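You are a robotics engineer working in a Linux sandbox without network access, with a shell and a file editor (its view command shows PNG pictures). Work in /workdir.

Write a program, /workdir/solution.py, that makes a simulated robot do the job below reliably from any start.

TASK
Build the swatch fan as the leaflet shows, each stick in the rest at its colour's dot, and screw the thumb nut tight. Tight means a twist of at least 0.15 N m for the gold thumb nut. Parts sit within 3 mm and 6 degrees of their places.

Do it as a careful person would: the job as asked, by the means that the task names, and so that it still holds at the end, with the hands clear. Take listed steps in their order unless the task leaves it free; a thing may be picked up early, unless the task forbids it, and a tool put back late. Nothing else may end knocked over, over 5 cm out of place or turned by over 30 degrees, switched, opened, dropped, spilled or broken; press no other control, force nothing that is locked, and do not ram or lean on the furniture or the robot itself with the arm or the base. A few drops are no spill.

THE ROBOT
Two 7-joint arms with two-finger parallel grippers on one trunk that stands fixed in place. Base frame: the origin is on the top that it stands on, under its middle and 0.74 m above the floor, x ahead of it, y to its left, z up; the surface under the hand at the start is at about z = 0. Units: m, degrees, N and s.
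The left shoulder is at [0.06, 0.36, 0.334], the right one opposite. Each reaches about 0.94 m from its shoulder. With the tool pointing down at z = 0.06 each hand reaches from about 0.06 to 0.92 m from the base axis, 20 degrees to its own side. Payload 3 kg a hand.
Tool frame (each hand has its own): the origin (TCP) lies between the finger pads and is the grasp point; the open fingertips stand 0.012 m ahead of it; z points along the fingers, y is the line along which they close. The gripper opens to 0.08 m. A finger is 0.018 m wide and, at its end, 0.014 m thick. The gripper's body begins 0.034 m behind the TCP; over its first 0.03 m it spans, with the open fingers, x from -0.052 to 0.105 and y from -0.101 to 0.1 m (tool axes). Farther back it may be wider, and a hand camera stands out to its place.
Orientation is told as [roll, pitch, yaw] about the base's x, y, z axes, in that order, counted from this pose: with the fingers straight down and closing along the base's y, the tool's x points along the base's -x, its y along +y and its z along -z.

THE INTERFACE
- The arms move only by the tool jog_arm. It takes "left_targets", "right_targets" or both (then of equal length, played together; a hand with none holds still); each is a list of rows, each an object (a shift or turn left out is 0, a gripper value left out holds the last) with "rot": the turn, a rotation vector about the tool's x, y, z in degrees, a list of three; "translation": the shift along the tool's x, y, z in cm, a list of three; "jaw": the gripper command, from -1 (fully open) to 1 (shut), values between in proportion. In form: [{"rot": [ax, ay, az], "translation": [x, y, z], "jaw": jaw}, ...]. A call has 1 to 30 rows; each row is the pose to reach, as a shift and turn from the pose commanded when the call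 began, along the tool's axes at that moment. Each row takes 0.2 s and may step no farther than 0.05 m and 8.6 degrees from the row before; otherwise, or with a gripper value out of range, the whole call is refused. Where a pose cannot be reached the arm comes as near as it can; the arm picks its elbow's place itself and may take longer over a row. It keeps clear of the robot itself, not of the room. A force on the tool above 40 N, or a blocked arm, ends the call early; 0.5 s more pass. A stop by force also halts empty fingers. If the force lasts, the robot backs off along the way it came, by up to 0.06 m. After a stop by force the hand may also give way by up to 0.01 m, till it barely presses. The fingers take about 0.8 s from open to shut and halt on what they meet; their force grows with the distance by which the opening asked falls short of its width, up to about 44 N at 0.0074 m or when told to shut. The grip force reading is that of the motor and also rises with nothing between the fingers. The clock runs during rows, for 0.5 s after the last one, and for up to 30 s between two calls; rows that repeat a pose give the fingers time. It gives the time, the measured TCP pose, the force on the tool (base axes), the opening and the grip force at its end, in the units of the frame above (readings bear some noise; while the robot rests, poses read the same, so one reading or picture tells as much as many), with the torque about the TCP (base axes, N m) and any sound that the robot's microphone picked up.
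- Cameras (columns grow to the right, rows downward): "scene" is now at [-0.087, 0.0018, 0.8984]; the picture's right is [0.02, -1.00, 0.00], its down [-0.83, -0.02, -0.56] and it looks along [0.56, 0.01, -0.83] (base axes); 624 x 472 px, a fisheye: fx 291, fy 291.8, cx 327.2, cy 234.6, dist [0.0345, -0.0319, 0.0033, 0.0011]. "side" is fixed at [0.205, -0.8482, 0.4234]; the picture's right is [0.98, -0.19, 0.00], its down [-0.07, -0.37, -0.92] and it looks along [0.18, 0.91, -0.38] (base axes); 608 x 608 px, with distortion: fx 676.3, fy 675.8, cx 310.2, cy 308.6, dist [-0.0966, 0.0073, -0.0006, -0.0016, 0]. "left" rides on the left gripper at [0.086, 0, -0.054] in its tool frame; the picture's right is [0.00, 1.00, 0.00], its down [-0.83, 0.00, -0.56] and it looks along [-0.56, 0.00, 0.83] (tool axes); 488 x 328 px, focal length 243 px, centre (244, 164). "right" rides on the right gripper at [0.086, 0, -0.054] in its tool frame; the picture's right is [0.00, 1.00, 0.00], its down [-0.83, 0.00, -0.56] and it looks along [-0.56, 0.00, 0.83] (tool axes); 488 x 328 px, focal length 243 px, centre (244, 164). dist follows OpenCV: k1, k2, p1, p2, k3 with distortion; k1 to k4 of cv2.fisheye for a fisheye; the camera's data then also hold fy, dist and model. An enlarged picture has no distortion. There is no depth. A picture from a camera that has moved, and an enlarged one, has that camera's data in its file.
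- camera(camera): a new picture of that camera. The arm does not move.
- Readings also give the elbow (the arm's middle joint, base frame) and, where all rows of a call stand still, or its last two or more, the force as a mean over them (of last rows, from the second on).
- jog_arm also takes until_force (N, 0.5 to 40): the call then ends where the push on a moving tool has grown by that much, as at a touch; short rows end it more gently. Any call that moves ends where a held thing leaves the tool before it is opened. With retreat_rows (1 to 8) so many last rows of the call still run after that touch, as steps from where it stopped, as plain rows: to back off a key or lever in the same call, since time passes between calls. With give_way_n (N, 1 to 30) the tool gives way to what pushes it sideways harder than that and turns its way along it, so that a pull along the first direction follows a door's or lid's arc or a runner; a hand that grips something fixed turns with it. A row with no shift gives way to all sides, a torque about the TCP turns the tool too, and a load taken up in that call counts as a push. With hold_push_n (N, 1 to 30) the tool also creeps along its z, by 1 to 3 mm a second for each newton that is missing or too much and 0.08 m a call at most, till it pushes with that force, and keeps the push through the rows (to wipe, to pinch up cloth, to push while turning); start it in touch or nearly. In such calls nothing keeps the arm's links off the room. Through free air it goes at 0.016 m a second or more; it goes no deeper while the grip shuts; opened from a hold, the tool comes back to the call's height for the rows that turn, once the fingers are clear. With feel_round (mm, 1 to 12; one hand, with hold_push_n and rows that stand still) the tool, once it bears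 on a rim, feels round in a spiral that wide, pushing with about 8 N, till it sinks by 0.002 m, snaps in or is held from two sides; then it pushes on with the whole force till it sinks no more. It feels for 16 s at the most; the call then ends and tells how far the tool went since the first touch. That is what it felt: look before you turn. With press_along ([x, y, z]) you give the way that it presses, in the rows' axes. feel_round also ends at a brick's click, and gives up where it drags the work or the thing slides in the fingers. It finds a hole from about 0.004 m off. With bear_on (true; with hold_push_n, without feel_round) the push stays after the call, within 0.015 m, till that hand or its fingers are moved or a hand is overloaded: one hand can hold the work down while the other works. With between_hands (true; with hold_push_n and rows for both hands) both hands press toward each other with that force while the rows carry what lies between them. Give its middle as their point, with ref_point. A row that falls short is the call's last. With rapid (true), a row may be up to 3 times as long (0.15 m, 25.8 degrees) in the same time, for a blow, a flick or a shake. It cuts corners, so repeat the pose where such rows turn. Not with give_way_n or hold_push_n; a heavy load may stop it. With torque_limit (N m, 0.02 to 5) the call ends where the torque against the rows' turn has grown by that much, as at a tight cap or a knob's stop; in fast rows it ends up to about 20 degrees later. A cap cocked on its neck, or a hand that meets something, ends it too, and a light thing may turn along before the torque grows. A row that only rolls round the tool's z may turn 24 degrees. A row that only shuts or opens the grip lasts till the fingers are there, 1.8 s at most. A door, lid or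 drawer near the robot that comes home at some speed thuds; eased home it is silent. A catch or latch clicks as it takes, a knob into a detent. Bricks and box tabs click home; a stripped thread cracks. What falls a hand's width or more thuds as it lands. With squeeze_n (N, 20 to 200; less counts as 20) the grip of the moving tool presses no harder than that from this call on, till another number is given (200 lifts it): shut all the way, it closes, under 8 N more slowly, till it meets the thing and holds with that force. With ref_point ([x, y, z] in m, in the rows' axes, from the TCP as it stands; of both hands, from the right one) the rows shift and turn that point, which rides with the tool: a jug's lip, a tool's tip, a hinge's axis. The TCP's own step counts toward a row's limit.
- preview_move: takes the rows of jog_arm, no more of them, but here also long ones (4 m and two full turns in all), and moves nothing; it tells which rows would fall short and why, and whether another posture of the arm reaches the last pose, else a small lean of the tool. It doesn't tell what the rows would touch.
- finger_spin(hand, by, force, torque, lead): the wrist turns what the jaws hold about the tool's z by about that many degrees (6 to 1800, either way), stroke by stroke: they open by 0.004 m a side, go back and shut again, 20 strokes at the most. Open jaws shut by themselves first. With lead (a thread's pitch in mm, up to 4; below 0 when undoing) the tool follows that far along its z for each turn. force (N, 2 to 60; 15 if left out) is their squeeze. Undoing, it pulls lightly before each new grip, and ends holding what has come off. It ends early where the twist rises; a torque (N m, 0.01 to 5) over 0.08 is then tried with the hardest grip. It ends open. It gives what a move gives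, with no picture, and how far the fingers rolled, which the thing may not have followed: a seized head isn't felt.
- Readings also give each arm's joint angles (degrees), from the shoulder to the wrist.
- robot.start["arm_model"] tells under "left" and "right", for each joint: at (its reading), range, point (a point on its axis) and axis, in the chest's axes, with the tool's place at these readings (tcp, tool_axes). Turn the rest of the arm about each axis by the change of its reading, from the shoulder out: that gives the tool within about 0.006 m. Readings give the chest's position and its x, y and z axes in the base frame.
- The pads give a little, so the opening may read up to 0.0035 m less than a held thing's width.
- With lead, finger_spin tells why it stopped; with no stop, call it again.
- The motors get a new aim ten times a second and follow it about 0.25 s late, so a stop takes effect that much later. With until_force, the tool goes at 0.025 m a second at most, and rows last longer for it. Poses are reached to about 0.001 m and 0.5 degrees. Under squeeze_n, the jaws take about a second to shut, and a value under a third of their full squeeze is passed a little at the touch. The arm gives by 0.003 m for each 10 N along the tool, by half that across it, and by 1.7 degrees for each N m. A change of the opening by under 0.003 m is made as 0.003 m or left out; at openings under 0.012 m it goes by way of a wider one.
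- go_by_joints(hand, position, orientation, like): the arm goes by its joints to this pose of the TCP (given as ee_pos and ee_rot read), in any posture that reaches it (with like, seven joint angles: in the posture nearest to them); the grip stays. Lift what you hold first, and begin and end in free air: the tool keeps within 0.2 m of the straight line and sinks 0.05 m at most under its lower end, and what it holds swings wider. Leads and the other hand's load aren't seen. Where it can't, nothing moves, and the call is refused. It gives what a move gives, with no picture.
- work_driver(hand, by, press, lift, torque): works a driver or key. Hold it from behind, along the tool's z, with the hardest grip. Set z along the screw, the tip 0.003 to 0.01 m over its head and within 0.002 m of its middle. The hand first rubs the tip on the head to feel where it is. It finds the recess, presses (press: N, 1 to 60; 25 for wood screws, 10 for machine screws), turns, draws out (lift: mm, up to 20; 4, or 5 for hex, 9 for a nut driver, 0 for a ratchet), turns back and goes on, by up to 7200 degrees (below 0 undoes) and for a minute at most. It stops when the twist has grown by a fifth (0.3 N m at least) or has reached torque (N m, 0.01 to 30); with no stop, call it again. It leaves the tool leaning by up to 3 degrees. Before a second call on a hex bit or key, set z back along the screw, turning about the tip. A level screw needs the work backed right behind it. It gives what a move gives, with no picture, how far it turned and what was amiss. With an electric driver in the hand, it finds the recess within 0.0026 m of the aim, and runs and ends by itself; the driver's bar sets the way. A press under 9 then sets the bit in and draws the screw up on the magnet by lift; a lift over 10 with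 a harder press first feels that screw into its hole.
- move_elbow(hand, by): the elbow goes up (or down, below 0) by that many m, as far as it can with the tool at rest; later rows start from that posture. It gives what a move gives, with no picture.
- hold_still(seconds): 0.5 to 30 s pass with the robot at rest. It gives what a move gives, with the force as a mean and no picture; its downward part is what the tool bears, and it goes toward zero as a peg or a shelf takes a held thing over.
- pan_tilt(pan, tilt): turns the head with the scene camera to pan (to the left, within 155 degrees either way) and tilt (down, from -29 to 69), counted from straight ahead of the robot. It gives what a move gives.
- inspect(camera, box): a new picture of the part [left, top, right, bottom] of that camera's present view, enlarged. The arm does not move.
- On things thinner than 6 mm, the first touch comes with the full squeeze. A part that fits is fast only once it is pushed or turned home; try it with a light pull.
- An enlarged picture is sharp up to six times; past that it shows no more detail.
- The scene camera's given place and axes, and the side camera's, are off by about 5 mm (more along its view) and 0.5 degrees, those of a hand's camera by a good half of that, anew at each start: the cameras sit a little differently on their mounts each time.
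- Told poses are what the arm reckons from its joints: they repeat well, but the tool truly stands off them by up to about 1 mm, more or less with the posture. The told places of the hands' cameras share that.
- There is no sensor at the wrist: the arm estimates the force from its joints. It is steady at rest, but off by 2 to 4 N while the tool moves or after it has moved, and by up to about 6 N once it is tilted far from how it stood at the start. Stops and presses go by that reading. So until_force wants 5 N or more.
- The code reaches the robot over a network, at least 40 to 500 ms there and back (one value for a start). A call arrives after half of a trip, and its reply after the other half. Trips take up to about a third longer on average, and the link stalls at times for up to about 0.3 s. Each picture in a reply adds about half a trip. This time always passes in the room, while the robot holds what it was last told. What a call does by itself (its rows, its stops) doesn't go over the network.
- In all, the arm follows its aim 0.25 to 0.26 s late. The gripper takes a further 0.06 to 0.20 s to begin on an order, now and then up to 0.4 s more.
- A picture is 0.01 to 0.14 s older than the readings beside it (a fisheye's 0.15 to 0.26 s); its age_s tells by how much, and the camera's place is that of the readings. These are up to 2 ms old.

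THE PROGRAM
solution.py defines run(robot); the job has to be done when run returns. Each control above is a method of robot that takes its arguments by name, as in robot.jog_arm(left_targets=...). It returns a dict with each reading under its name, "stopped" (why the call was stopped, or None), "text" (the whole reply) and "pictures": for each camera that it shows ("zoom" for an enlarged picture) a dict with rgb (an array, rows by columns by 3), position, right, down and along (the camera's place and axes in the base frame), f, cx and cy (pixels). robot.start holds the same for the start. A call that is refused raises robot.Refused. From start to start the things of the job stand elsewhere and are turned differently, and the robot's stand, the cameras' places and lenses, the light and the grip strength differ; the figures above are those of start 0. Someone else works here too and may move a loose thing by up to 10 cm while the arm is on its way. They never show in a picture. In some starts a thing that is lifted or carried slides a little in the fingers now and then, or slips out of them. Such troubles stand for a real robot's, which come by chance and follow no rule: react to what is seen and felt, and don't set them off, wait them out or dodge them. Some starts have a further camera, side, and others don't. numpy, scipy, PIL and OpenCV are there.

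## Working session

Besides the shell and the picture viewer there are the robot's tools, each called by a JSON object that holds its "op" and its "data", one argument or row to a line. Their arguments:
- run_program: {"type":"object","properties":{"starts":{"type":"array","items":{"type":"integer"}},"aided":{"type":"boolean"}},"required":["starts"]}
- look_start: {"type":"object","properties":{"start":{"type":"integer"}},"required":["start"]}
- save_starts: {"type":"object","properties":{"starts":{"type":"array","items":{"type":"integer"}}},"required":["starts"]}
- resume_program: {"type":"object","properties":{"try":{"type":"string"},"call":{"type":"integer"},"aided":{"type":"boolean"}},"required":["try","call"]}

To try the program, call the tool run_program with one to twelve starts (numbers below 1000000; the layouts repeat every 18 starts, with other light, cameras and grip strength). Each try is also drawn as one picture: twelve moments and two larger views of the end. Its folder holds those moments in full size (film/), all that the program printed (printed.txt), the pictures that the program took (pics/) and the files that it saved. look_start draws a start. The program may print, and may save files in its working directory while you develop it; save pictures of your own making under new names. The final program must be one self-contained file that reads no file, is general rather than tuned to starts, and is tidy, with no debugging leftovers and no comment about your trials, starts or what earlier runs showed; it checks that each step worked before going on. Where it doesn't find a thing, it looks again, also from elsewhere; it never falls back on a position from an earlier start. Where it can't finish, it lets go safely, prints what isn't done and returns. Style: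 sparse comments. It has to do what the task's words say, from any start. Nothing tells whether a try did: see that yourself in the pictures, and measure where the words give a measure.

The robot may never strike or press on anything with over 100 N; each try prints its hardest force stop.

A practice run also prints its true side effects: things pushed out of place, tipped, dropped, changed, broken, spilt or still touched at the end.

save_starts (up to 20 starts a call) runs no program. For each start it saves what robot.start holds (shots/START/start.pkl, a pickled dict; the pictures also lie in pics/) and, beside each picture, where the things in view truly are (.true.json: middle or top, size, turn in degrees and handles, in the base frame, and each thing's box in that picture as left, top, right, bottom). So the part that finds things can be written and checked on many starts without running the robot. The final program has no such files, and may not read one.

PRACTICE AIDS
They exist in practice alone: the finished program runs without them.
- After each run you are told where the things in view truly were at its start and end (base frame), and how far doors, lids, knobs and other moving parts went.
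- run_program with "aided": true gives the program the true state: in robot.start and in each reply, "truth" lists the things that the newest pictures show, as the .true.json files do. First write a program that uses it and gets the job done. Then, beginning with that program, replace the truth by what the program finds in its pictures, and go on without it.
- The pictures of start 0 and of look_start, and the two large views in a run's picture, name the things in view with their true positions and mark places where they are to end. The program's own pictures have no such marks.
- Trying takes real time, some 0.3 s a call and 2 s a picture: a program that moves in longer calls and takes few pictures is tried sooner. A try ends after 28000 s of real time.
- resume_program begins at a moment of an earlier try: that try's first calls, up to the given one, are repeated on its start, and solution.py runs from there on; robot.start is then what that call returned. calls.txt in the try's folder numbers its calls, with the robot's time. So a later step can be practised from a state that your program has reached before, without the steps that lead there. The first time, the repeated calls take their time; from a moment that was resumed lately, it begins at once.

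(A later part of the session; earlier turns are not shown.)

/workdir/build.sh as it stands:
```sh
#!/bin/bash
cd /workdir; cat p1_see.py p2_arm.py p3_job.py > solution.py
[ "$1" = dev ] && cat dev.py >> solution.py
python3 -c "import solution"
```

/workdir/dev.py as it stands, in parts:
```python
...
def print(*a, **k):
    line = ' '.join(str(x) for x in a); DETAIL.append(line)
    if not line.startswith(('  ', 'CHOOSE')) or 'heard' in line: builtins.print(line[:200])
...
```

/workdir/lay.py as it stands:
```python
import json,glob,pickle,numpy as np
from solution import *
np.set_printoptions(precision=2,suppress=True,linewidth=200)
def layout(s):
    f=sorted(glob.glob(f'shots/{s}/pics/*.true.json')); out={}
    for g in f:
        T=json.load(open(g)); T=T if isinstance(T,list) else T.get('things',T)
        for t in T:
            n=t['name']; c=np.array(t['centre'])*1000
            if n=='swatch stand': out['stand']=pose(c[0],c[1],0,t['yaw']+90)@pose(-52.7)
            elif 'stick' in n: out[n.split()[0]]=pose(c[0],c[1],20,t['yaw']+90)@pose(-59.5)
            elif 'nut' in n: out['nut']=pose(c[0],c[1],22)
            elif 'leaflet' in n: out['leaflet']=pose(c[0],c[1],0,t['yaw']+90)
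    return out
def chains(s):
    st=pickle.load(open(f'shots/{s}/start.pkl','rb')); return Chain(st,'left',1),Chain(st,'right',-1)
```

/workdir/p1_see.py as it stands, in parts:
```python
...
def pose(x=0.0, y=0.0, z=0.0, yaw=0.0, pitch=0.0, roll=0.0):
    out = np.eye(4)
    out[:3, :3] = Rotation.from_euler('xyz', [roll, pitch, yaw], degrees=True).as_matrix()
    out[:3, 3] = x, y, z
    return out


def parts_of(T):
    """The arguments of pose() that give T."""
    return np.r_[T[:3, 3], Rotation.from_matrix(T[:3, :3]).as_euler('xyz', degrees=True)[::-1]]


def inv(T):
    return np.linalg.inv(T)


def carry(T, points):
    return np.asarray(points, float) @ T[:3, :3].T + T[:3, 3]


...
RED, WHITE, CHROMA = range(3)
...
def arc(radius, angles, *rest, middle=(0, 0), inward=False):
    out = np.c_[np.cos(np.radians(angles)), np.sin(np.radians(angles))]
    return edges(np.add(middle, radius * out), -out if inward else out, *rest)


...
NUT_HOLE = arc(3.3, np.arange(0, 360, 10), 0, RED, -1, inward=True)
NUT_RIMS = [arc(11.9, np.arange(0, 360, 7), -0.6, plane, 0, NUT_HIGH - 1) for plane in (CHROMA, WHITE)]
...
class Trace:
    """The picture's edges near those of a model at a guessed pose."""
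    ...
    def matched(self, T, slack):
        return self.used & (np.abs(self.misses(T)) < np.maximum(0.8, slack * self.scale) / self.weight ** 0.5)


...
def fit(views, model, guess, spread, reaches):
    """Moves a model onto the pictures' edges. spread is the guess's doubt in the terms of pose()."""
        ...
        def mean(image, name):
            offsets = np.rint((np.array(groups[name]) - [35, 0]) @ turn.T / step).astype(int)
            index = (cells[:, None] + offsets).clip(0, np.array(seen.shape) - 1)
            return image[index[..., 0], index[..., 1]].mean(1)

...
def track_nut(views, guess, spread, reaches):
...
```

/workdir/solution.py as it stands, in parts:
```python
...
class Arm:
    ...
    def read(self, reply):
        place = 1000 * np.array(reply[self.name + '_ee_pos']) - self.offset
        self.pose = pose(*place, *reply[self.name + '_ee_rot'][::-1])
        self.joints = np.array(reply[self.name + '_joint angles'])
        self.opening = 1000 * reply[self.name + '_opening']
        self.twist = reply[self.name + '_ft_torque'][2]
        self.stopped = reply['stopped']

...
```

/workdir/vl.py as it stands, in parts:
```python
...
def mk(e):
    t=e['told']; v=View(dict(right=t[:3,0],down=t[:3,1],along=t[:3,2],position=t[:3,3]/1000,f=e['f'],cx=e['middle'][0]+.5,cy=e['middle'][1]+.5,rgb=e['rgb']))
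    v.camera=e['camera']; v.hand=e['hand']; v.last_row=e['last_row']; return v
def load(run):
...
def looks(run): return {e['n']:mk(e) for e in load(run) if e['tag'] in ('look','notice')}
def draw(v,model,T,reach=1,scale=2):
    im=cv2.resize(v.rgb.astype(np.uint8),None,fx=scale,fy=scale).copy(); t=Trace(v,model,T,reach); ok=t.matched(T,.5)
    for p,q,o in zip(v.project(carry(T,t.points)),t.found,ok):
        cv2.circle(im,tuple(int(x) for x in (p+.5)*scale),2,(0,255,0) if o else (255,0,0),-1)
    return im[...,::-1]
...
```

```bash
cd /workdir && sed -n '406,$p' runs/035_start5/detail.txt | grep -v notice | cut -c1-150 | head -90
```

```text
   nut on post 1000 None
CHOOSE nut right 100 {'l90': 9.1, 'l120': 4.3, 'l270': 4.3, 'l300': 4.3, 'l100': 7.0, 'l280': 4.3, 'l110': 5.1, 'l290': 4.3, 'l60': 17.2, 'l150': 13.3
   twist 1011 0.01
   nut 1018 [298.59 -52.75  21.76] in hand [ -0.43  -0.17 -93.76]
   nut 1020 [297.36 -48.34  13.88] in hand [  4.74   0.05 -33.82]
nut: the nut lies too near another thing for this hold
   strokes left 5.8 (np.float64(5.207993023788589), 200)
   strokes right 2.0 (np.float64(220.28423540613716), 200)
CHOOSE strokes right {'left': 6.3, 'right': 2.0}
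   twist 1022 0.0
   stand 1024 [271.24 119.46   0.67  -3.39]
   nut on post 1028 None
CHOOSE nut right 90 {'l90': 14.9, 'l120': 19.6, 'l130': 19.6, 'l270': 19.7, 'l300': 19.7, 'l250': 19.7, 'l280': 19.7, 'r90': 6.4, 'r70': 15.3, 'r80': 
   twist 1029 0.0
   nut 1034 [297.71 -52.71  21.85] in hand [ -4.69  -0.49 -93.36]
   nut 1036 [297.28 -48.3   13.88] in hand [  4.57   0.54 -34.35]
   nut 1038 [296.99 -44.62  11.67] in hand [ 3.53  0.16 -3.36]
nut: the fingers did not get round the nut
   strokes left 5.8 (np.float64(4.559297887671335), 200)
   strokes right 2.0 (np.float64(220.2734857095212), 200)
CHOOSE strokes right {'left': 6.3, 'right': 2.0}
   twist 1040 0.0
   stand 1042 [271.11 119.36   0.66  -3.44]
   nut on post 1046 None
CHOOSE nut right 80 {'l100': 19.6, 'r90': 13.0, 'r100': 13.0, 'r80': 13.0}
   twist 1047 -0.01
   nut 1052 [296.59 -53.18  23.28] in hand [ -8.57  -0.92 -91.93]
   nut 1054 [297.21 -47.97  13.46] in hand [  5.19  -0.06 -35.72]
  # 1055 jog_arm right 1866.4 [0.2971, -0.0492, 0.0202] [-0.2, -0.1, 79.9]  F [0.6, 0.2, -0.3] 0.034 0.1 stopped in row 17 (right hand): the force on 
   nut 1056 [297.37 -45.18  11.82] in hand [ 3.4   0.35 -8.66]
nut: the fingers did not get round the nut
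   strokes left 5.8 (np.float64(4.785899220574592), 200)
   strokes right 2.0 (np.float64(220.27245464172557), 200)
CHOOSE strokes left {'left': 6.3, 'right': 2.0}
   twist 1058 -0.06
   stand 1066 [270.68 118.79  -0.05  -2.98]
   nut on post 1070 None
CHOOSE nut right 100 {'l100': 19.0, 'r90': 12.6, 'r100': 12.6, 'r80': 12.6}
   twist 1071 -0.03
   nut 1081 [298.35 -52.62  22.23] in hand [ -7.24   0.3  -92.67]
   nut 1083 [297.45 -48.15  13.74] in hand [  4.65  -0.18 -34.75]
   nut 1085 [296.75 -44.75  11.4 ] in hand [ 3.12  0.46 -3.17]
nut: the fingers did not get round the nut
   strokes left 5.8 (np.float64(4.998387348283572), 200)
   strokes right 2.0 (np.float64(220.28710706629008), 200)
CHOOSE strokes right {'left': 6.3, 'right': 2.0}
   twist 1087 -0.01
   stand 1089 [271.07 119.56   0.62  -3.42]
   nut on post 1093 None
CHOOSE nut right 80 {'r90': 13.8, 'r100': 13.8, 'r80': 13.8}
   twist 1094 0.0
   nut 1099 [296.36 -53.12  23.13] in hand [ -8.61  -1.06 -91.83]
   nut 1101 [297.06 -47.97  13.46] in hand [  5.22   0.41 -36.04]
  # 1102 jog_arm right 1963.4 [0.2966, -0.0492, 0.0203] [-0.1, -0.1, 80.1]  F [0.9, -0.6, -0.2] 0.034 0.0 stopped in row 18 (right hand): the force on
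   nut 1103 [297.47 -45.83  11.84] in hand [ 3.2  -0.21 -8.22]
nut: the fingers did not get round the nut
   strokes left 5.8 (np.float64(5.392743134679733), 200)
   strokes right 2.0 (np.float64(220.26255394605383), 200)
CHOOSE strokes left {'left': 6.3, 'right': 2.0}
   twist 1105 0.02
   stand 1113 [270.8  118.92   0.22  -3.01]
   nut on post 1117 None
CHOOSE nut right 90 {'l100': 18.9, 'r90': 12.5, 'r100': 12.5, 'r80': 12.5}
   twist 1118 0.0
   nut 1128 [297.55 -52.38  21.87] in hand [ -6.14   0.04 -93.5 ]
   nut 1130 [297.25 -47.67  13.87] in hand [  5.25   0.85 -34.51]
   nut 1132 [297.23 -45.25  12.02] in hand [ 2.95  0.48 -3.36]
nut: the fingers did not get round the nut
   strokes left 5.8 (np.float64(5.554391430043395), 200)
   strokes right 2.0 (np.float64(220.26655219044352), 200)
CHOOSE strokes right {'left': 6.3, 'right': 2.0}
   twist 1134 0.0
   stand 1136 [271.21 119.54   0.85  -3.39]
   nut on post 1140 None
CHOOSE nut right 100 {'l100': 18.5, 'r90': 12.0, 'r100': 12.0, 'r80': 12.0}
   twist 1141 0.0
   nut 1146 [298.43 -52.33  22.41] in hand [ -8.01  -0.1  -92.96]
   nut 1148 [297.21 -47.42  13.03] in hand [  4.57  -0.25 -35.15]
   nut 1150 [296.85 -44.66  11.47] in hand [ 2.94  0.23 -2.69]
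nut: the fingers did not get round the nut
   strokes left 5.8 (np.float64(5.423585733911892), 200)
   strokes right 2.0 (np.float64(220.27858452534682), 200)
CHOOSE strokes left {'left': 6.3, 'right': 2.0}
   twist 1152 0.1
   stand 1160 [270.68 119.08   0.17  -3.01]
   nut on post 1164 None
CHOOSE nut right 90 {'r90': 13.6, 'r100': 13.6, 'r80': 13.6}
   twist 1165 0.0
   nut 1175 [297.61 -52.56  22.48] in hand [ -7.11  -0.62 -92.37]
   nut 1177 [297.19 -46.82  12.47] in hand [  6.76   0.49 -35.92]
```

```bash
cd /workdir && cat vl.py && python3 - <<'E'
import pickle,cv2,numpy as np
L=pickle.load(open('runs/035_start5/log.pkl','rb'))
ims=[]
for e in L:
    if e['tag']=='look' and e['n'] in (981,983,985,1034,1036,1038):
        im=cv2.imdecode(e['rgb'],1)[...,::-1]
        ims.append(cv2.resize(im,(488,328)))
        print(e['n'],im.shape)
cv2.imwrite('a.png',np.vstack([np.hstack(ims[:3]),np.hstack(ims[3:6])]))
E
cat runs/035_start5/*.txt | grep -i "thumb" | tail -5 | cut -c1-400
```

```text
import pickle,numpy as np
from solution import *
def mk(e):
    t=e['told']; v=View(dict(right=t[:3,0],down=t[:3,1],along=t[:3,2],position=t[:3,3]/1000,f=e['f'],cx=e['middle'][0]+.5,cy=e['middle'][1]+.5,rgb=e['rgb']))
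    v.camera=e['camera']; v.hand=e['hand']; v.last_row=e['last_row']; return v
def load(run):
    L=pickle.load(open(f'runs/{run}/log.pkl','rb')); ims={}
    for e in L:
        if e['rgb'] is not None:
            if e['rgb'].ndim<3: e['rgb']=cv2.imdecode(e['rgb'],1)
            ims[e['n']]=e['rgb']
    for e in L:
        if e['rgb'] is None: e['rgb']=ims[max(n for n in ims if n<=e['n'])]
    return L
def looks(run): return {e['n']:mk(e) for e in load(run) if e['tag'] in ('look','notice')}
def draw(v,model,T,reach=1,scale=2):
    im=cv2.resize(v.rgb.astype(np.uint8),None,fx=scale,fy=scale).copy(); t=Trace(v,model,T,reach); ok=t.matched(T,.5)
    for p,q,o in zip(v.project(carry(T,t.points)),t.found,ok):
        cv2.circle(im,tuple(int(x) for x in (p+.5)*scale),2,(0,255,0) if o else (255,0,0),-1)
    return im[...,::-1]
np.set_printoptions(precision=2,suppress=True,linewidth=170)
981 (328, 488, 3)
983 (328, 488, 3)
985 (328, 488, 3)
1034 (328, 488, 3)
1036 (328, 488, 3)
1038 (328, 488, 3)
```

View /workdir/a.png

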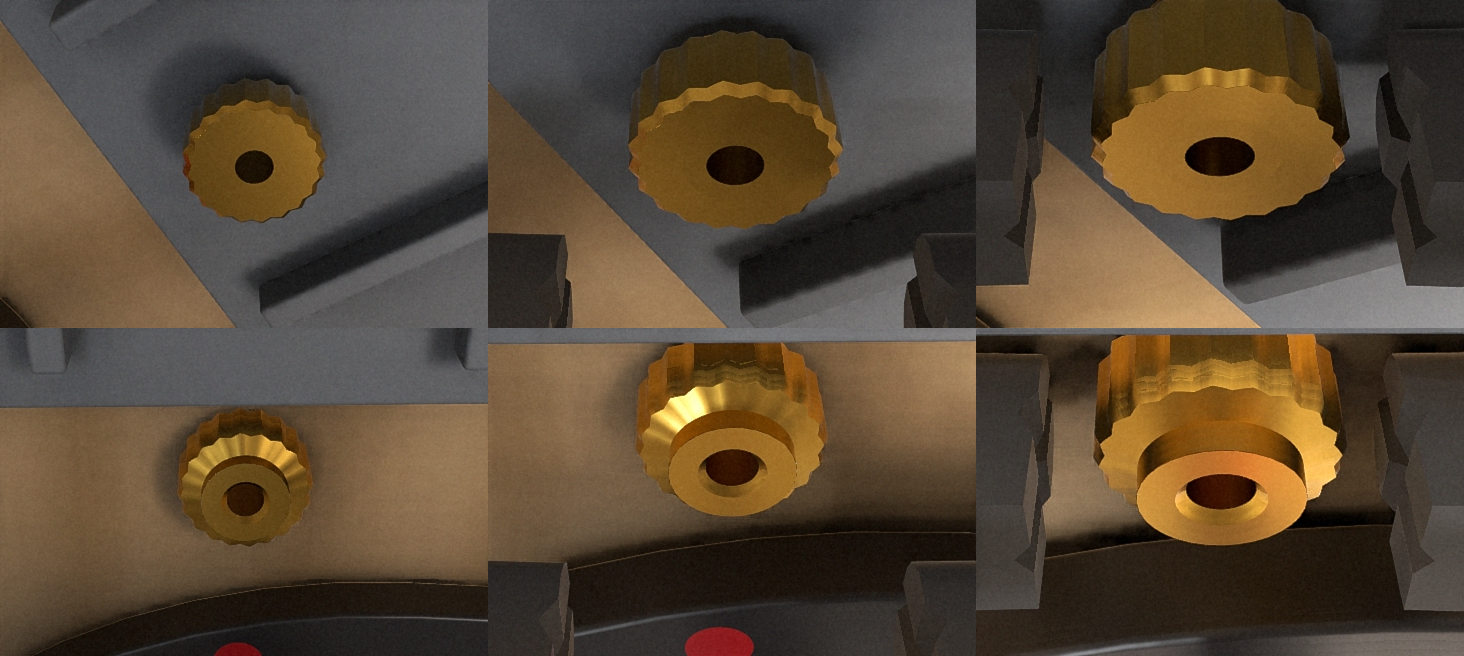

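```bash
cd /workdir; cat nutdrops.py; grep -l "TEST DROP nut" runs/*/detail.txt | xargs grep -c "TEST DROP nut"; cat mkresume.py
```

```text
# ================================================================ dev: nut drops only
PER_STICK = 0
def _run(robot):
    j = Job(robot)
    for arm in j.arms:
        arm.rise(HIGH); arm.move(arm.rest, 35)
    fails = 0
    while NDROP['nut'] < 7 and fails < 5:
        try:
            j.take_nut()
            if 'nut' in j.strayed:
                j.put_back(); fails = 0
            else:
                let_go(j, pose(*j.places['stand'][:2, 3], 100, j.plan_setting(j.holder)[1]))
        except (Trouble, robot.Refused) as e:
            if 'test' not in str(e): print('trouble:', e); fails += 1
            with suppress(Trouble, robot.Refused): j.recover()
            if 'found' in str(e): fails += 3
runs/034_start12/detail.txt:5
runs/034_start13/detail.txt:1
runs/034_start2/detail.txt:2
runs/034_start3/detail.txt:1
runs/034_start8/detail.txt:4
runs/034_start9/detail.txt:1
runs/035_start15/detail.txt:1
runs/035_start5/detail.txt:2
runs/035_start6/detail.txt:2
runs/035_start7/detail.txt:1
"""usage: mkresume.py RUN:COLOUR[:k] ...  builds solution.py that resumes after the (k-th) test drop of that part"""
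import sys,re,subprocess
subprocess.run(['./build.sh'])
from lay import *
cases={}
for a in sys.argv[1:]:
    run,colour,*k=a.split(':'); s=int(run.split('start')[1]); txt=open(f'runs/{run}/detail.txt').read()
    m=list(re.finditer(rf'TEST DROP {colour} call (\d+)',txt))[int(k[0]) if k else 0]
    n=int(m.group(1))-txt[:m.start()].count('REFUSED')+1
    t=float(open(f'runs/{run}/calls.txt').read().split('\n')[n-1].split()[1])
    L=layout(s%18); cases[t]=(colour,{k:parts_of(L[k]).round(1).tolist() for k in ORDER+['nut'] if k in L})
    print(run,colour,'call',n,'t',t)
subprocess.run(['./build.sh','dev'])
open('solution.py','a').write(f'''
CASES = {cases!r}
VERBOSE = True
def _run(robot):
    colour, homes = CASES[min(CASES, key=lambda t: abs(t - robot.start['t']))]
    j = Job(robot); j.seated = (ORDER + ['nut']).index(colour)
    j.homes = {{k: pose(*v) for k, v in homes.items()}}; j.strayed.add(colour); j.handled.update((ORDER + ['nut'])[:j.seated + 1])
    j.places = {{k: T for k, T in j.homes.items() if k not in j.handled}}
    for a in j.arms: a.rise(HOVER)
    first = j.seated
    for _ in range(14):
        try: j.recover(); (j.add_stick if j.seated < 7 else j.add_nut)()
        except (Trouble, robot.Refused) as e: print('trouble:', e)
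        if j.seated > first or j.tight: return print('RECOVERED')
    print('FAILED')
trace(Job, 'turn_over', lambda r, j: print('turned over', SPY.n))
trace(Job, 'put_back', lambda r, j: print('put back', SPY.n))
trace(Job, 'drag', lambda r, j, *a: print('dragged', SPY.n))
''')
```

```bash
cd /workdir && for f in p1_see p2_arm p3_job; do cp $f.py ${f:0:2}_v40.bak; done; cp solution.py solution_v40.bak
cat > an33.py <<'E'
from vl import *
import re,glob,os,sys,pickle
out=[]
for d in sorted(glob.glob('runs/03[45]_*')+glob.glob('runs/040_*')+glob.glob('runs/02[3-6]_*')):
    if not os.path.exists(d+'/detail.txt') or not os.path.exists(d+'/log.pkl'): continue
    txt=open(d+'/detail.txt').read()
    ms=re.findall(r'^   nut (\d+) \[(.*?)\] in hand \[(.*?)\]',txt,re.M)
    if not ms: continue
    L=pickle.load(open(d+'/log.pkl','rb'))
    E={e['n']:e for e in L if e['tag']=='look'}
    for n,p,h in ms:
        e=E.get(int(n))
        if e is None: continue
        e=dict(e)
        out.append((d[5:],int(n),np.array(p.split(),float),np.array(h.split(),float),e))
pickle.dump(out,open('nutviews.pkl','wb'))
print(len(out))
from collections import Counter
print(Counter(o[0] for o in out))
E
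python3 an33.py
```

```text
324
Counter({'034_start3': 51, '035_start5': 47, '035_start6': 47, '034_start8': 38, '034_start12': 31, '034_start2': 21, '034_start9': 13, '040_start108': 12, '034_start13': 9, '023_start28': 6, '023_start27': 4, '023_start19': 3, '023_start20': 3, '023_start26': 3, '023_start35': 3, '023_start7': 3, '035_start15': 3, '035_start7': 3, '040_start109': 3, '040_start110': 3, '040_start111': 3, '040_start112': 3, '040_start113': 3, '040_start114': 3, '040_start115': 3, '040_start116': 3})
```

```bash
cd /workdir && cat > an34.py <<'E'
from vl import *
D=pickle.load(open('nutviews.pkl','rb'))
ims=[]
for run,n,p,h,e in D:
    if not -45<h[2]<-15: continue
    e['rgb']=cv2.imdecode(e['rgb'],1) if e['rgb'].ndim<3 else e['rgb']
    im=cv2.resize(e['rgb'][...,::-1],(146,98)).copy()
    cv2.putText(im,run[2:3]+run[9:]+':'+str(n),(2,12),0,.4,(0,255,0),1); ims.append(im)
while len(ims)%11: ims.append(ims[0]*0)
cv2.imwrite('a.png',np.vstack([np.hstack(ims[i:i+11]) for i in range(0,len(ims),11)]))
E
python3 an34.py
```

```text
(no output)
```

View /workdir/a.png

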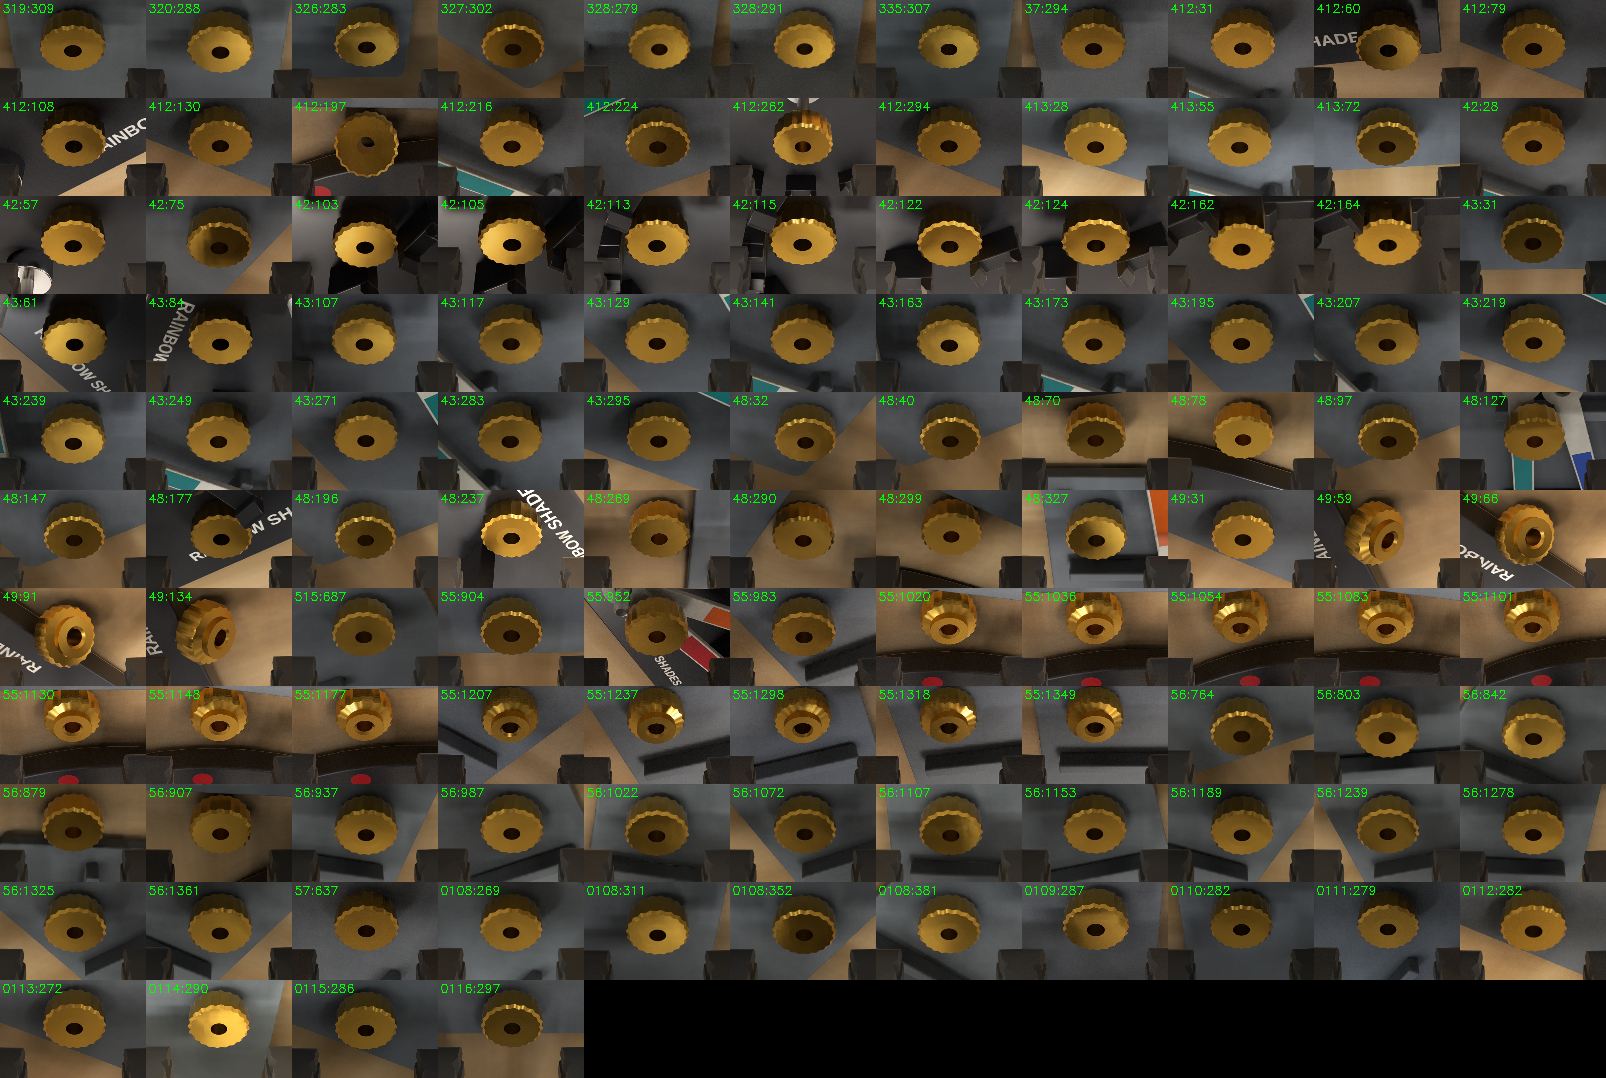

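```bash
cd /workdir && grep -n "TEST DROP nut" runs/035_start6/detail.txt; sed -n "$(grep -n 'TEST DROP nut' runs/035_start6/detail.txt | tail -1 | cut -d: -f1),\$p" runs/035_start6/detail.txt | grep -v "notice\|strokes\|twist" | cut -c1-130 | head -70; tail -5 runs/035_start6/detail.txt | cut -c1-200
```

```text
307:TEST DROP nut call 772 0.28 [ 206. -258.  114.  -12.]
341:TEST DROP nut call 849 0.26 [ 232. -157.  114.   -0.]
TEST DROP nut call 849 0.26 [ 232. -157.  114.   -0.]
nut: let go for the test
   stand 856 [133.23   4.05   0.31  -4.2 ]
   nut on post 860 None
CHOOSE nut left 270 {'l60': 10.5, 'l90': 1.3, 'l120': 0.1, 'l150': 0.1, 'l240': 0.1, 'l270': 0.1, 'l300': 0.1, 'l330': 0.1, 'l70':
   nut 877 [ 231.09 -155.04   13.46] in hand [  -4.27   -2.01 -101.52]
   nut 879 [ 231.05 -155.32   12.91] in hand [  0.21  -0.04 -26.64]
nut: the nut lies too near another thing for this hold
   stand 890 [133.18   2.18   0.62  -3.82]
   nut on post 894 None
CHOOSE nut left 90 {'l90': 10.5, 'l160': 18.0, 'l140': 18.0, 'l120': 18.0, 'l150': 18.0, 'l100': 18.1, 'l130': 18.0, 'l110': 18.0,
   nut 905 [ 230.74 -154.41   12.27] in hand [   0.76    0.09 -102.4 ]
   nut 907 [ 230.7  -154.78   12.95] in hand [ -0.15  -0.04 -25.45]
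   nut 909 [ 230.43 -155.01   13.31] in hand [-0.07 -0.19 -0.57]
   pinch 911 24.0 22.0
put back 919
   stand 922 [133.4    3.07  -0.04  -3.86]
   stand 925 [133.31   3.97   0.33  -4.07]
   nut on post 929 None
CHOOSE nut left 10 {'l0': 0.1, 'l30': 0.3, 'l150': 0.1, 'l180': 0.1, 'l210': 0.1, 'l330': 0.1, 'l10': 0.1, 'l160': 0.1, 'l190': 0.
   nut 935 [ 273.67 -198.7    19.15] in hand [  1.09   0.51 -95.91]
   nut 937 [ 272.46 -198.98   21.32] in hand [ -1.13  -0.13 -23.94]
   nut 939 [ 272.49 -198.8    21.06] in hand [ 0.15  0.   -1.19]
   pinch 941 24.299999999999997 21.5
   held nut 942 [-0.32  0.24 -0.94] [ 138.59 -202.67   61.4 ]
   stand 946 [133.49   3.19  -0.18  -4.22]
   held nut 948 [-1.35  0.24 -0.25] [-11.05  -6.2   83.53]
   tip 949 [0.8 0.6 0. ] 0.59
nut: the nut is not seen in the fingers
put back 960
   stand 970 [133.33   2.54   0.56  -3.83]
   nut on post 974 None
CHOOSE nut left 330 {'l0': 0.1, 'l30': 0.3, 'l150': 0.1, 'l180': 0.1, 'l210': 0.1, 'l330': 0.1, 'l10': 0.1, 'l160': 0.1, 'l190': 0
   nut 985 [ 274.24 -199.99   19.97] in hand [  1.33  -0.51 -95.12]
   nut 987 [ 273.96 -199.72   20.63] in hand [ -0.05  -0.87 -25.06]
   nut 989 [ 273.37 -199.54   21.25] in hand [-0.5  -1.11 -0.67]
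   pinch 991 24.1 21.9
   held nut 992 [-0.99  0.13 -0.4 ] [ 139.61 -200.78   61.29]
   stand 996 [133.27   3.27  -0.38  -4.21]
nut: the nut is not seen in the fingers
put back 1006
   stand 1010 [133.21   4.2    0.35  -4.16]
   nut on post 1014 None
CHOOSE nut left 190 {'l0': 0.1, 'l30': 0.3, 'l150': 0.1, 'l180': 0.1, 'l210': 0.1, 'l330': 0.1, 'l10': 0.1, 'l160': 0.1, 'l190': 0
   nut 1020 [ 271.05 -198.89   17.83] in hand [  1.07  -1.96 -97.2 ]
   nut 1022 [ 272.46 -198.63   20.34] in hand [ -1.1   -0.18 -23.39]
   nut 1024 [ 273.11 -198.6    21.29] in hand [-0.56 -0.64 -0.21]
   pinch 1026 24.0 21.9
   held nut 1027 [-1.04  0.23  0.11] [ 140.33 -203.29   60.89]
   stand 1031 [133.61   3.47  -0.33  -4.21]
   held nut 1033 [-1.18  0.22  0.21] [-11.84  -6.76  83.04]
   tip 1034 [0.6 0.  0. ] 0.58
nut: the nut is not seen in the fingers
put back 1045
   stand 1055 [133.2    2.26   0.59  -3.82]
   nut on post 1059 None
CHOOSE nut left 150 {'l0': 0.1, 'l30': 0.3, 'l150': 0.1, 'l180': 0.1, 'l210': 0.1, 'l330': 0.1, 'l10': 0.1, 'l160': 0.1, 'l190': 0
   nut 1070 [ 271.55 -199.83   20.73] in hand [  0.67   0.51 -94.5 ]
   nut 1072 [ 271.42 -199.87   20.57] in hand [  0.7    0.5  -26.08]
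   nut 1074 [ 271.69 -200.13   21.  ] in hand [-0.16  0.07 -0.55]
   pinch 1076 24.1 21.8
   held nut 1077 [-0.96  0.22 -0.07] [ 138.71 -203.02   61.79]
   stand 1081 [133.45   3.41  -0.06  -4.22]
nut: the nut is not seen in the fingers
put back 1091
   stand 1095 [133.34   3.75   0.32  -4.1 ]
   nut on post 1099 None
CHOOSE nut left 180 {'l0': 0.1, 'l30': 0.3, 'l150': 0.1, 'l180': 0.1, 'l210': 0.1, 'l330': 0.1, 'l10': 0.1, 'l160': 0.1, 'l190': 0
   nut 1105 [ 271.37 -200.15   18.81] in hand [  1.23   0.97 -96.34]
   nut 1107 [ 272.35 -200.24   20.51] in hand [ -0.44   0.03 -24.33]
   stand 1370 [133.6    3.49  -0.12  -4.19]
nut: the nut is not seen in the fingers
put back 1380
Not done: the nut is not in place, nor what comes after it.
END t 2434.0 calls 1384
```

```bash
cd /workdir && cat > an35.py <<'E'
from vl import *
import re
run='035_start6'
V=looks(run)
txt=open(f'runs/{run}/detail.txt').read().split('\n')
ims=[]
last=None
for i,l in enumerate(txt):
    m=re.match(r'   (held nut|stand|tip) (\d+)',l)
    if m: last=int(m.group(2))
    if l.startswith('nut: the nut is not seen in the fingers'):
        n=min(k for k in V if k>last); v=V[n]
        guess=v.hand@pose(-1,0.2,-0.2)
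        guess=pose(*guess[:3,3],parts_of(v.hand)[3])
        res=[]
        for model in NUT_RIMS:
            T=fit([v],np.vstack([NUT_HOLE,model]),guess,(3,.5,1,0,0,0),(4,2))[0]
            T,hole=fit([v],NUT_HOLE,T,(3,.5,1,0,0,0),(1,.6))
            rim=Trace(v,model,T,1.5)
            res.append((round(rim.matched(T,.9).sum()/max(rim.in_view.sum(),len(model)/2),2),round(hole.matched(T,.3).mean(),2)))
        T2=track_nut([v],guess,(3,.5,1,0,0,0),(4,2))
        print(n,res,None if T2 is None else parts_of(inv(v.hand)@T2)[:3])
        ims.append(draw(v,np.vstack([NUT_HOLE,NUT_RIMS[0]]),T,1,1))
while len(ims)%3: ims.append(ims[0]*0)
cv2.imwrite('a.png',np.vstack([np.hstack(ims[i:i+3]) for i in range(0,len(ims),3)]))
E
python3 an35.py
```

```text
952 [(np.float64(0.58), np.float64(0.5)), (np.float64(0.79), np.float64(0.5))] None
998 [(np.float64(0.61), np.float64(0.58)), (np.float64(0.82), np.float64(0.58))] [-1.79  0.13  0.12]
1037 [(np.float64(0.68), np.float64(0.61)), (np.float64(0.79), np.float64(0.61))] None
1083 [(np.float64(0.66), np.float64(0.61)), (np.float64(0.76), np.float64(0.61))] None
1118 [(np.float64(0.68), np.float64(0.64)), (np.float64(0.79), np.float64(0.61))] None
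1164 [(np.float64(0.71), np.float64(0.61)), (np.float64(0.84), np.float64(0.61))] [-1.41  0.17 -0.66]
1204 [(np.float64(0.63), np.float64(0.53)), (np.float64(0.82), np.float64(0.53))] [-1.12  0.25 -0.22]
1254 [(np.float64(0.63), np.float64(0.61)), (np.float64(0.82), np.float64(0.61))] [-0.51  0.2   0.11]
1289 [(np.float64(0.61), np.float64(0.53)), (np.float64(0.84), np.float64(0.53))] [-2.09  0.23  0.62]
1336 [(np.float64(0.68), np.float64(0.61)), (np.float64(0.82), np.float64(0.61))] [-1.25  0.22  0.35]
1372 [(np.float64(0.71), np.float64(0.5)), (np.float64(0.84), np.float64(0.5))] [-1.41  0.23  0.18]
```

View /workdir/a.png

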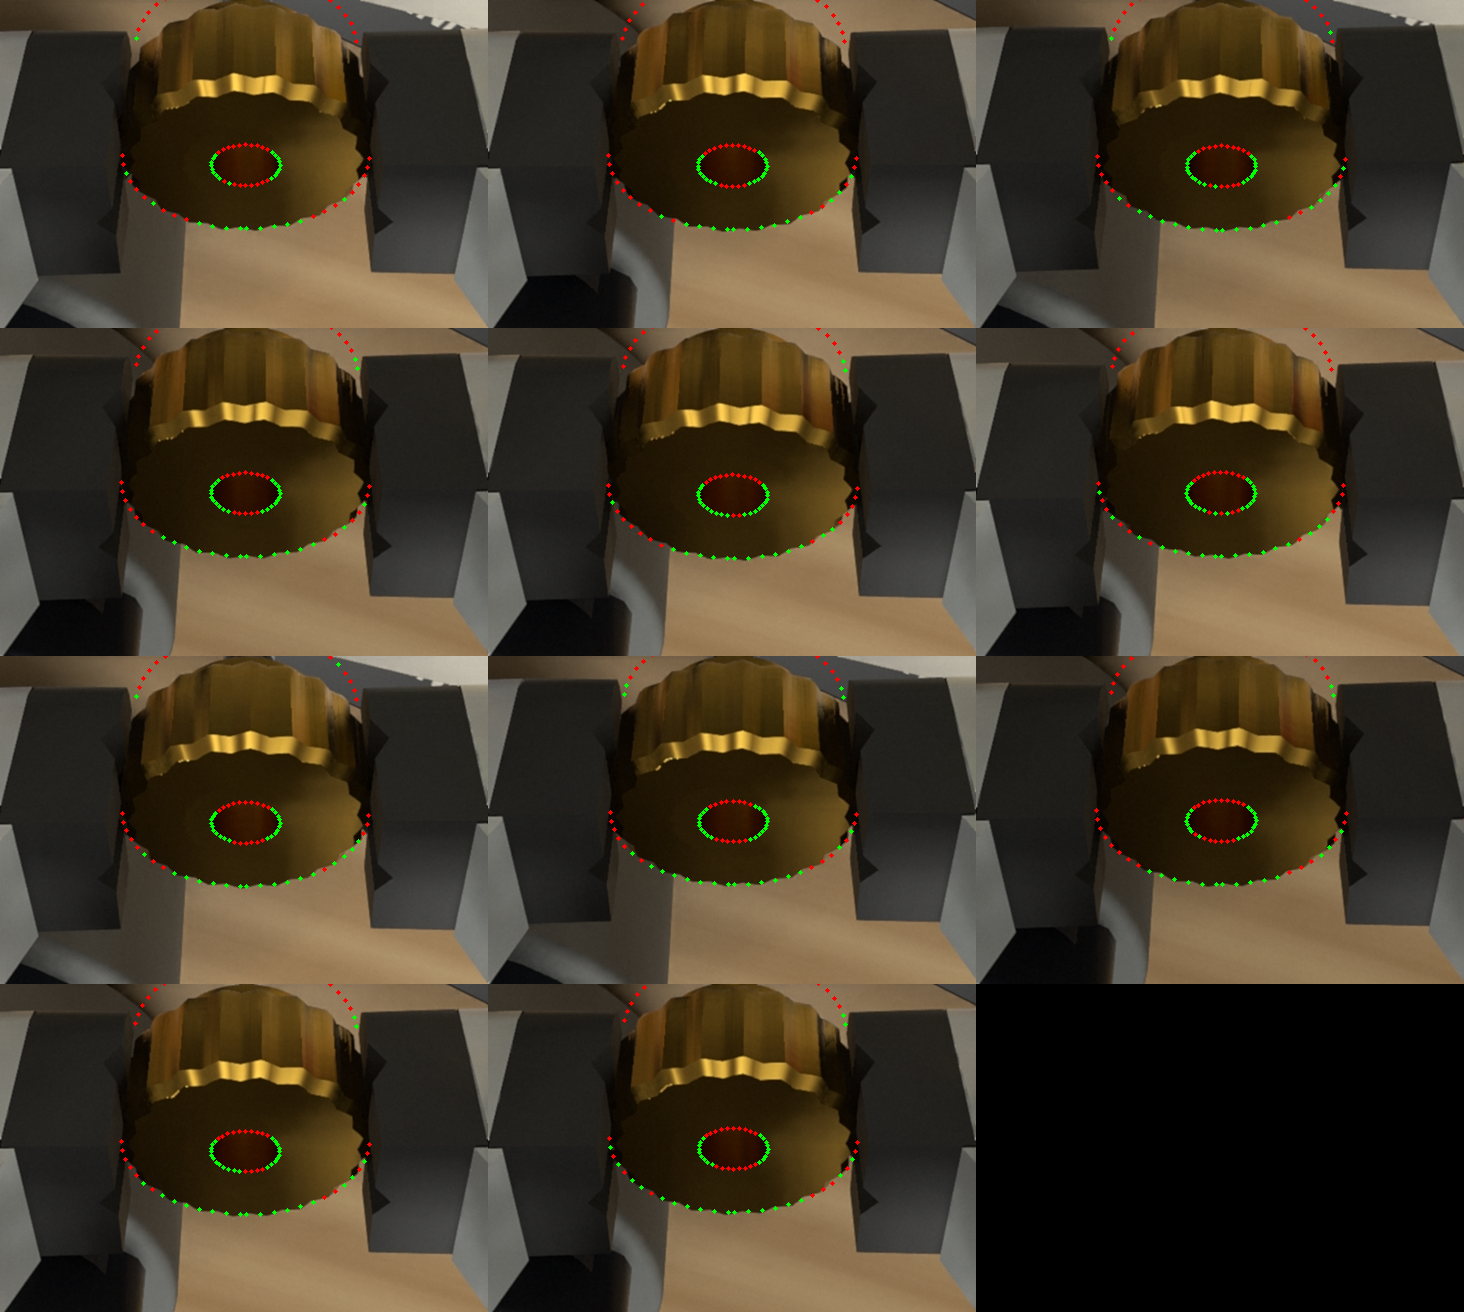

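```bash
cd /workdir
cat > an36.py <<'E'
from vl import *
import re,glob,os,pickle
out=[]
for d in sorted(glob.glob('runs/03[45]_*')+glob.glob('runs/040_*')+glob.glob('runs/02[3-9]_*')):
    if not os.path.exists(d+'/detail.txt') or not os.path.exists(d+'/log.pkl'): continue
    txt=open(d+'/detail.txt').read().split('\n')
    if not any('nut ' in l for l in txt): continue
    L=pickle.load(open(d+'/log.pkl','rb'))
    E={e['n']:e for e in L if e['tag']=='look' and 900<e['f']<1050}
    stands=[(e['n'],e['T']) for e in L if e['tag']=='stand']
    last=0; post=None
    for l in txt:
        m=re.match(r'   (held nut|stand|tip|nut on post|nut|twist|pinch) (\d+)(.*)',l)
        if m:
            kind,last,rest=m.group(1),int(m.group(2)),m.group(3)
            vec=[np.array(x.split(),float) for x in re.findall(r'\[(.*?)\]',rest)]
            if last not in E: continue
            e=E[last]; yaw=parts_of(e['hand'])[3]
            if kind=='nut': out.append((d[5:],last,'lying',pose(*vec[0]),e))
            if kind=='held nut': out.append((d[5:],last,'held',pose(*carry(e['hand'],vec[0]),yaw),e))
            if kind=='nut on post':
                S=[T for n,T in stands if n<last][-1]
                if vec: out.append((d[5:],last,'post',pose(*S[:2,3],vec[0][2]),e))
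                else: out.append((d[5:],last,'nopost',pose(*S[:2,3],62),e))
        elif l.startswith('nut: the nut is not seen in the fingers') and any(k>last for k in E):
            n=min(k for k in E if k>last); e=E[n]
            out.append((d[5:],n,'noheld',pose(*carry(e['hand'],[-1,0,-.5]),parts_of(e['hand'])[3]),e))
for o in out:
    if o[4]['rgb'].ndim==3: o[4]['rgb']=cv2.imencode('.png',o[4]['rgb'].astype(np.uint8))[1]
pickle.dump(out,open('nutviews.pkl','wb'))
from collections import Counter
print(len(out),Counter(o[2] for o in out),len({o[0] for o in out}))
E
python3 an36.py; nproc
```

```text
736 Counter({'lying': 324, 'post': 242, 'held': 89, 'nopost': 69, 'noheld': 12}) 26
2
```

```bash
cd /workdir && cat > an37.py <<'E'
from vl import *
D=pickle.load(open('nutviews.pkl','rb'))
rows=[]
for run,n,kind,T,e in D:
    if kind=='nopost': continue
    e=dict(e); e['rgb']=cv2.imdecode(e['rgb'],1); v=mk(e)
    rgb=v.rgb
    v.planes=np.array([rgb[...,0],rgb[...,1],rgb[...,2]])
    r=[]
    for p in (0,1):
        M=arc(3.3,np.arange(0,360,10),0,p,-1,inward=True)
        T2,h=fit([v],M,T,(1,1,.3,0,0,0),(2,1,.6))
        r+= [h.matched(T2,.3).mean(),np.linalg.norm((T2-T)[:2,3])]
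    rows.append((run,n,kind,*r))
pickle.dump(rows,open('e.pkl','wb'))
for kind in ('lying','held','noheld','post'):
    R=[r for r in rows if r[2]==kind and not (r[0]=='035_start5' and r[1]>1000) and not (r[0]=='034_start9' and r[1]>40)]
    A=np.array([r[3:] for r in R])
    print(kind,len(R),'red',np.percentile(A[:,0],[0,2,10,50]),'green',np.percentile(A[:,2],[0,2,10,50]),'shift',np.percentile(A[:,3],[50,90,100]))
    for r in sorted(R,key=lambda r:r[5])[:5]: print('   ',r[:3],np.array(r[3:]))
E
time python3 an37.py
```

```text
lying 276 red [0.31 0.93 1.   1.  ] green [0.31 0.93 1.   1.  ] shift [0.01 0.26 1.44]
    ('034_start12', 157, 'lying') [0.31 1.44 0.31 1.44]
    ('034_start12', 176, 'lying') [0.31 1.42 0.31 1.42]
    ('034_start12', 199, 'lying') [0.33 0.59 0.39 0.64]
    ('034_start12', 197, 'lying') [0.64 0.97 0.58 1.01]
    ('034_start12', 195, 'lying') [0.72 0.04 0.72 0.03]
held 89 red [0.67 0.69 1.   1.  ] green [0.92 0.94 1.   1.  ] shift [0.02 0.06 0.1 ]
    ('035_start6', 948, 'held') [0.67 0.04 0.92 0.1 ]
    ('040_start114', 307, 'held') [0.78 0.12 0.92 0.08]
    ('035_start6', 1200, 'held') [0.69 0.13 0.94 0.01]
    ('035_start6', 1250, 'held') [0.69 0.04 0.94 0.08]
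    ('035_start6', 1033, 'held') [0.75 0.09 0.97 0.07]
noheld 12 red [0.   0.11 0.5  0.6 ] green [0.   0.18 0.81 0.86] shift [0.32 0.55 1.03]
    ('040_start108', 281, 'noheld') [0. 0. 0. 0.]
    ('035_start6', 952, 'noheld') [0.5  0.28 0.81 0.25]
    ('035_start6', 1204, 'noheld') [0.56 0.27 0.81 0.33]
    ('035_start6', 1037, 'noheld') [0.61 0.45 0.83 0.51]
    ('035_start6', 998, 'noheld') [0.58 0.2  0.86 0.19]
post 242 red [0.61 0.69 0.86 1.  ] green [0.67 0.75 0.81 1.  ] shift [0.69 1.19 1.96]
    ('040_start113', 372, 'post') [0.61 0.56 0.67 0.56]
    ('040_start113', 438, 'post') [0.64 0.96 0.67 0.96]
    ('040_start108', 497, 'post') [0.69 0.65 0.69 0.65]
    ('023_start35', 419, 'post') [0.67 0.81 0.72 0.8 ]
    ('023_start35', 425, 'post') [0.72 0.83 0.75 0.82]
real	0m24.349s
user	0m23.472s
sys	0m0.787s
```

```bash
cd /workdir && cat > an38.py <<'E'
from vl import *
D={(o[0],o[1]):o for o in pickle.load(open('nutviews.pkl','rb'))}
rows=pickle.load(open('e.pkl','rb'))
seen=set(); pick=[]
for r in sorted([r for r in rows if r[2]=='post'],key=lambda r:r[5]):
    if r[0] not in seen: seen.add(r[0]); pick.append(r[:2])
pick=pick[:8]+[('040_start114',307),('035_start6',952),('034_start12',157),('035_start5',1038)]
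ims=[]
for k in pick:
    run,n,kind,T,e=D[k]; e=dict(e); e['rgb']=cv2.imdecode(e['rgb'],1); v=mk(e)
    v.planes[0]=v.rgb[...,1]
    T,h=fit([v],NUT_HOLE,T,(1,1,.3,0,0,0),(2,1,.6))
    im=np.ascontiguousarray(draw(v,np.vstack([NUT_HOLE,arc(11.9,np.arange(0,360,7),-.6,WHITE,0,8.5)]),T,1,1))
    cv2.putText(im,f'{run} {n}',(4,16),0,.5,(0,255,255),1); ims.append(im)
cv2.imwrite('a.png',np.vstack([np.hstack(ims[i:i+3]) for i in range(0,len(ims),3)]))
E
python3 an38.py
```

```text
(no output)
```

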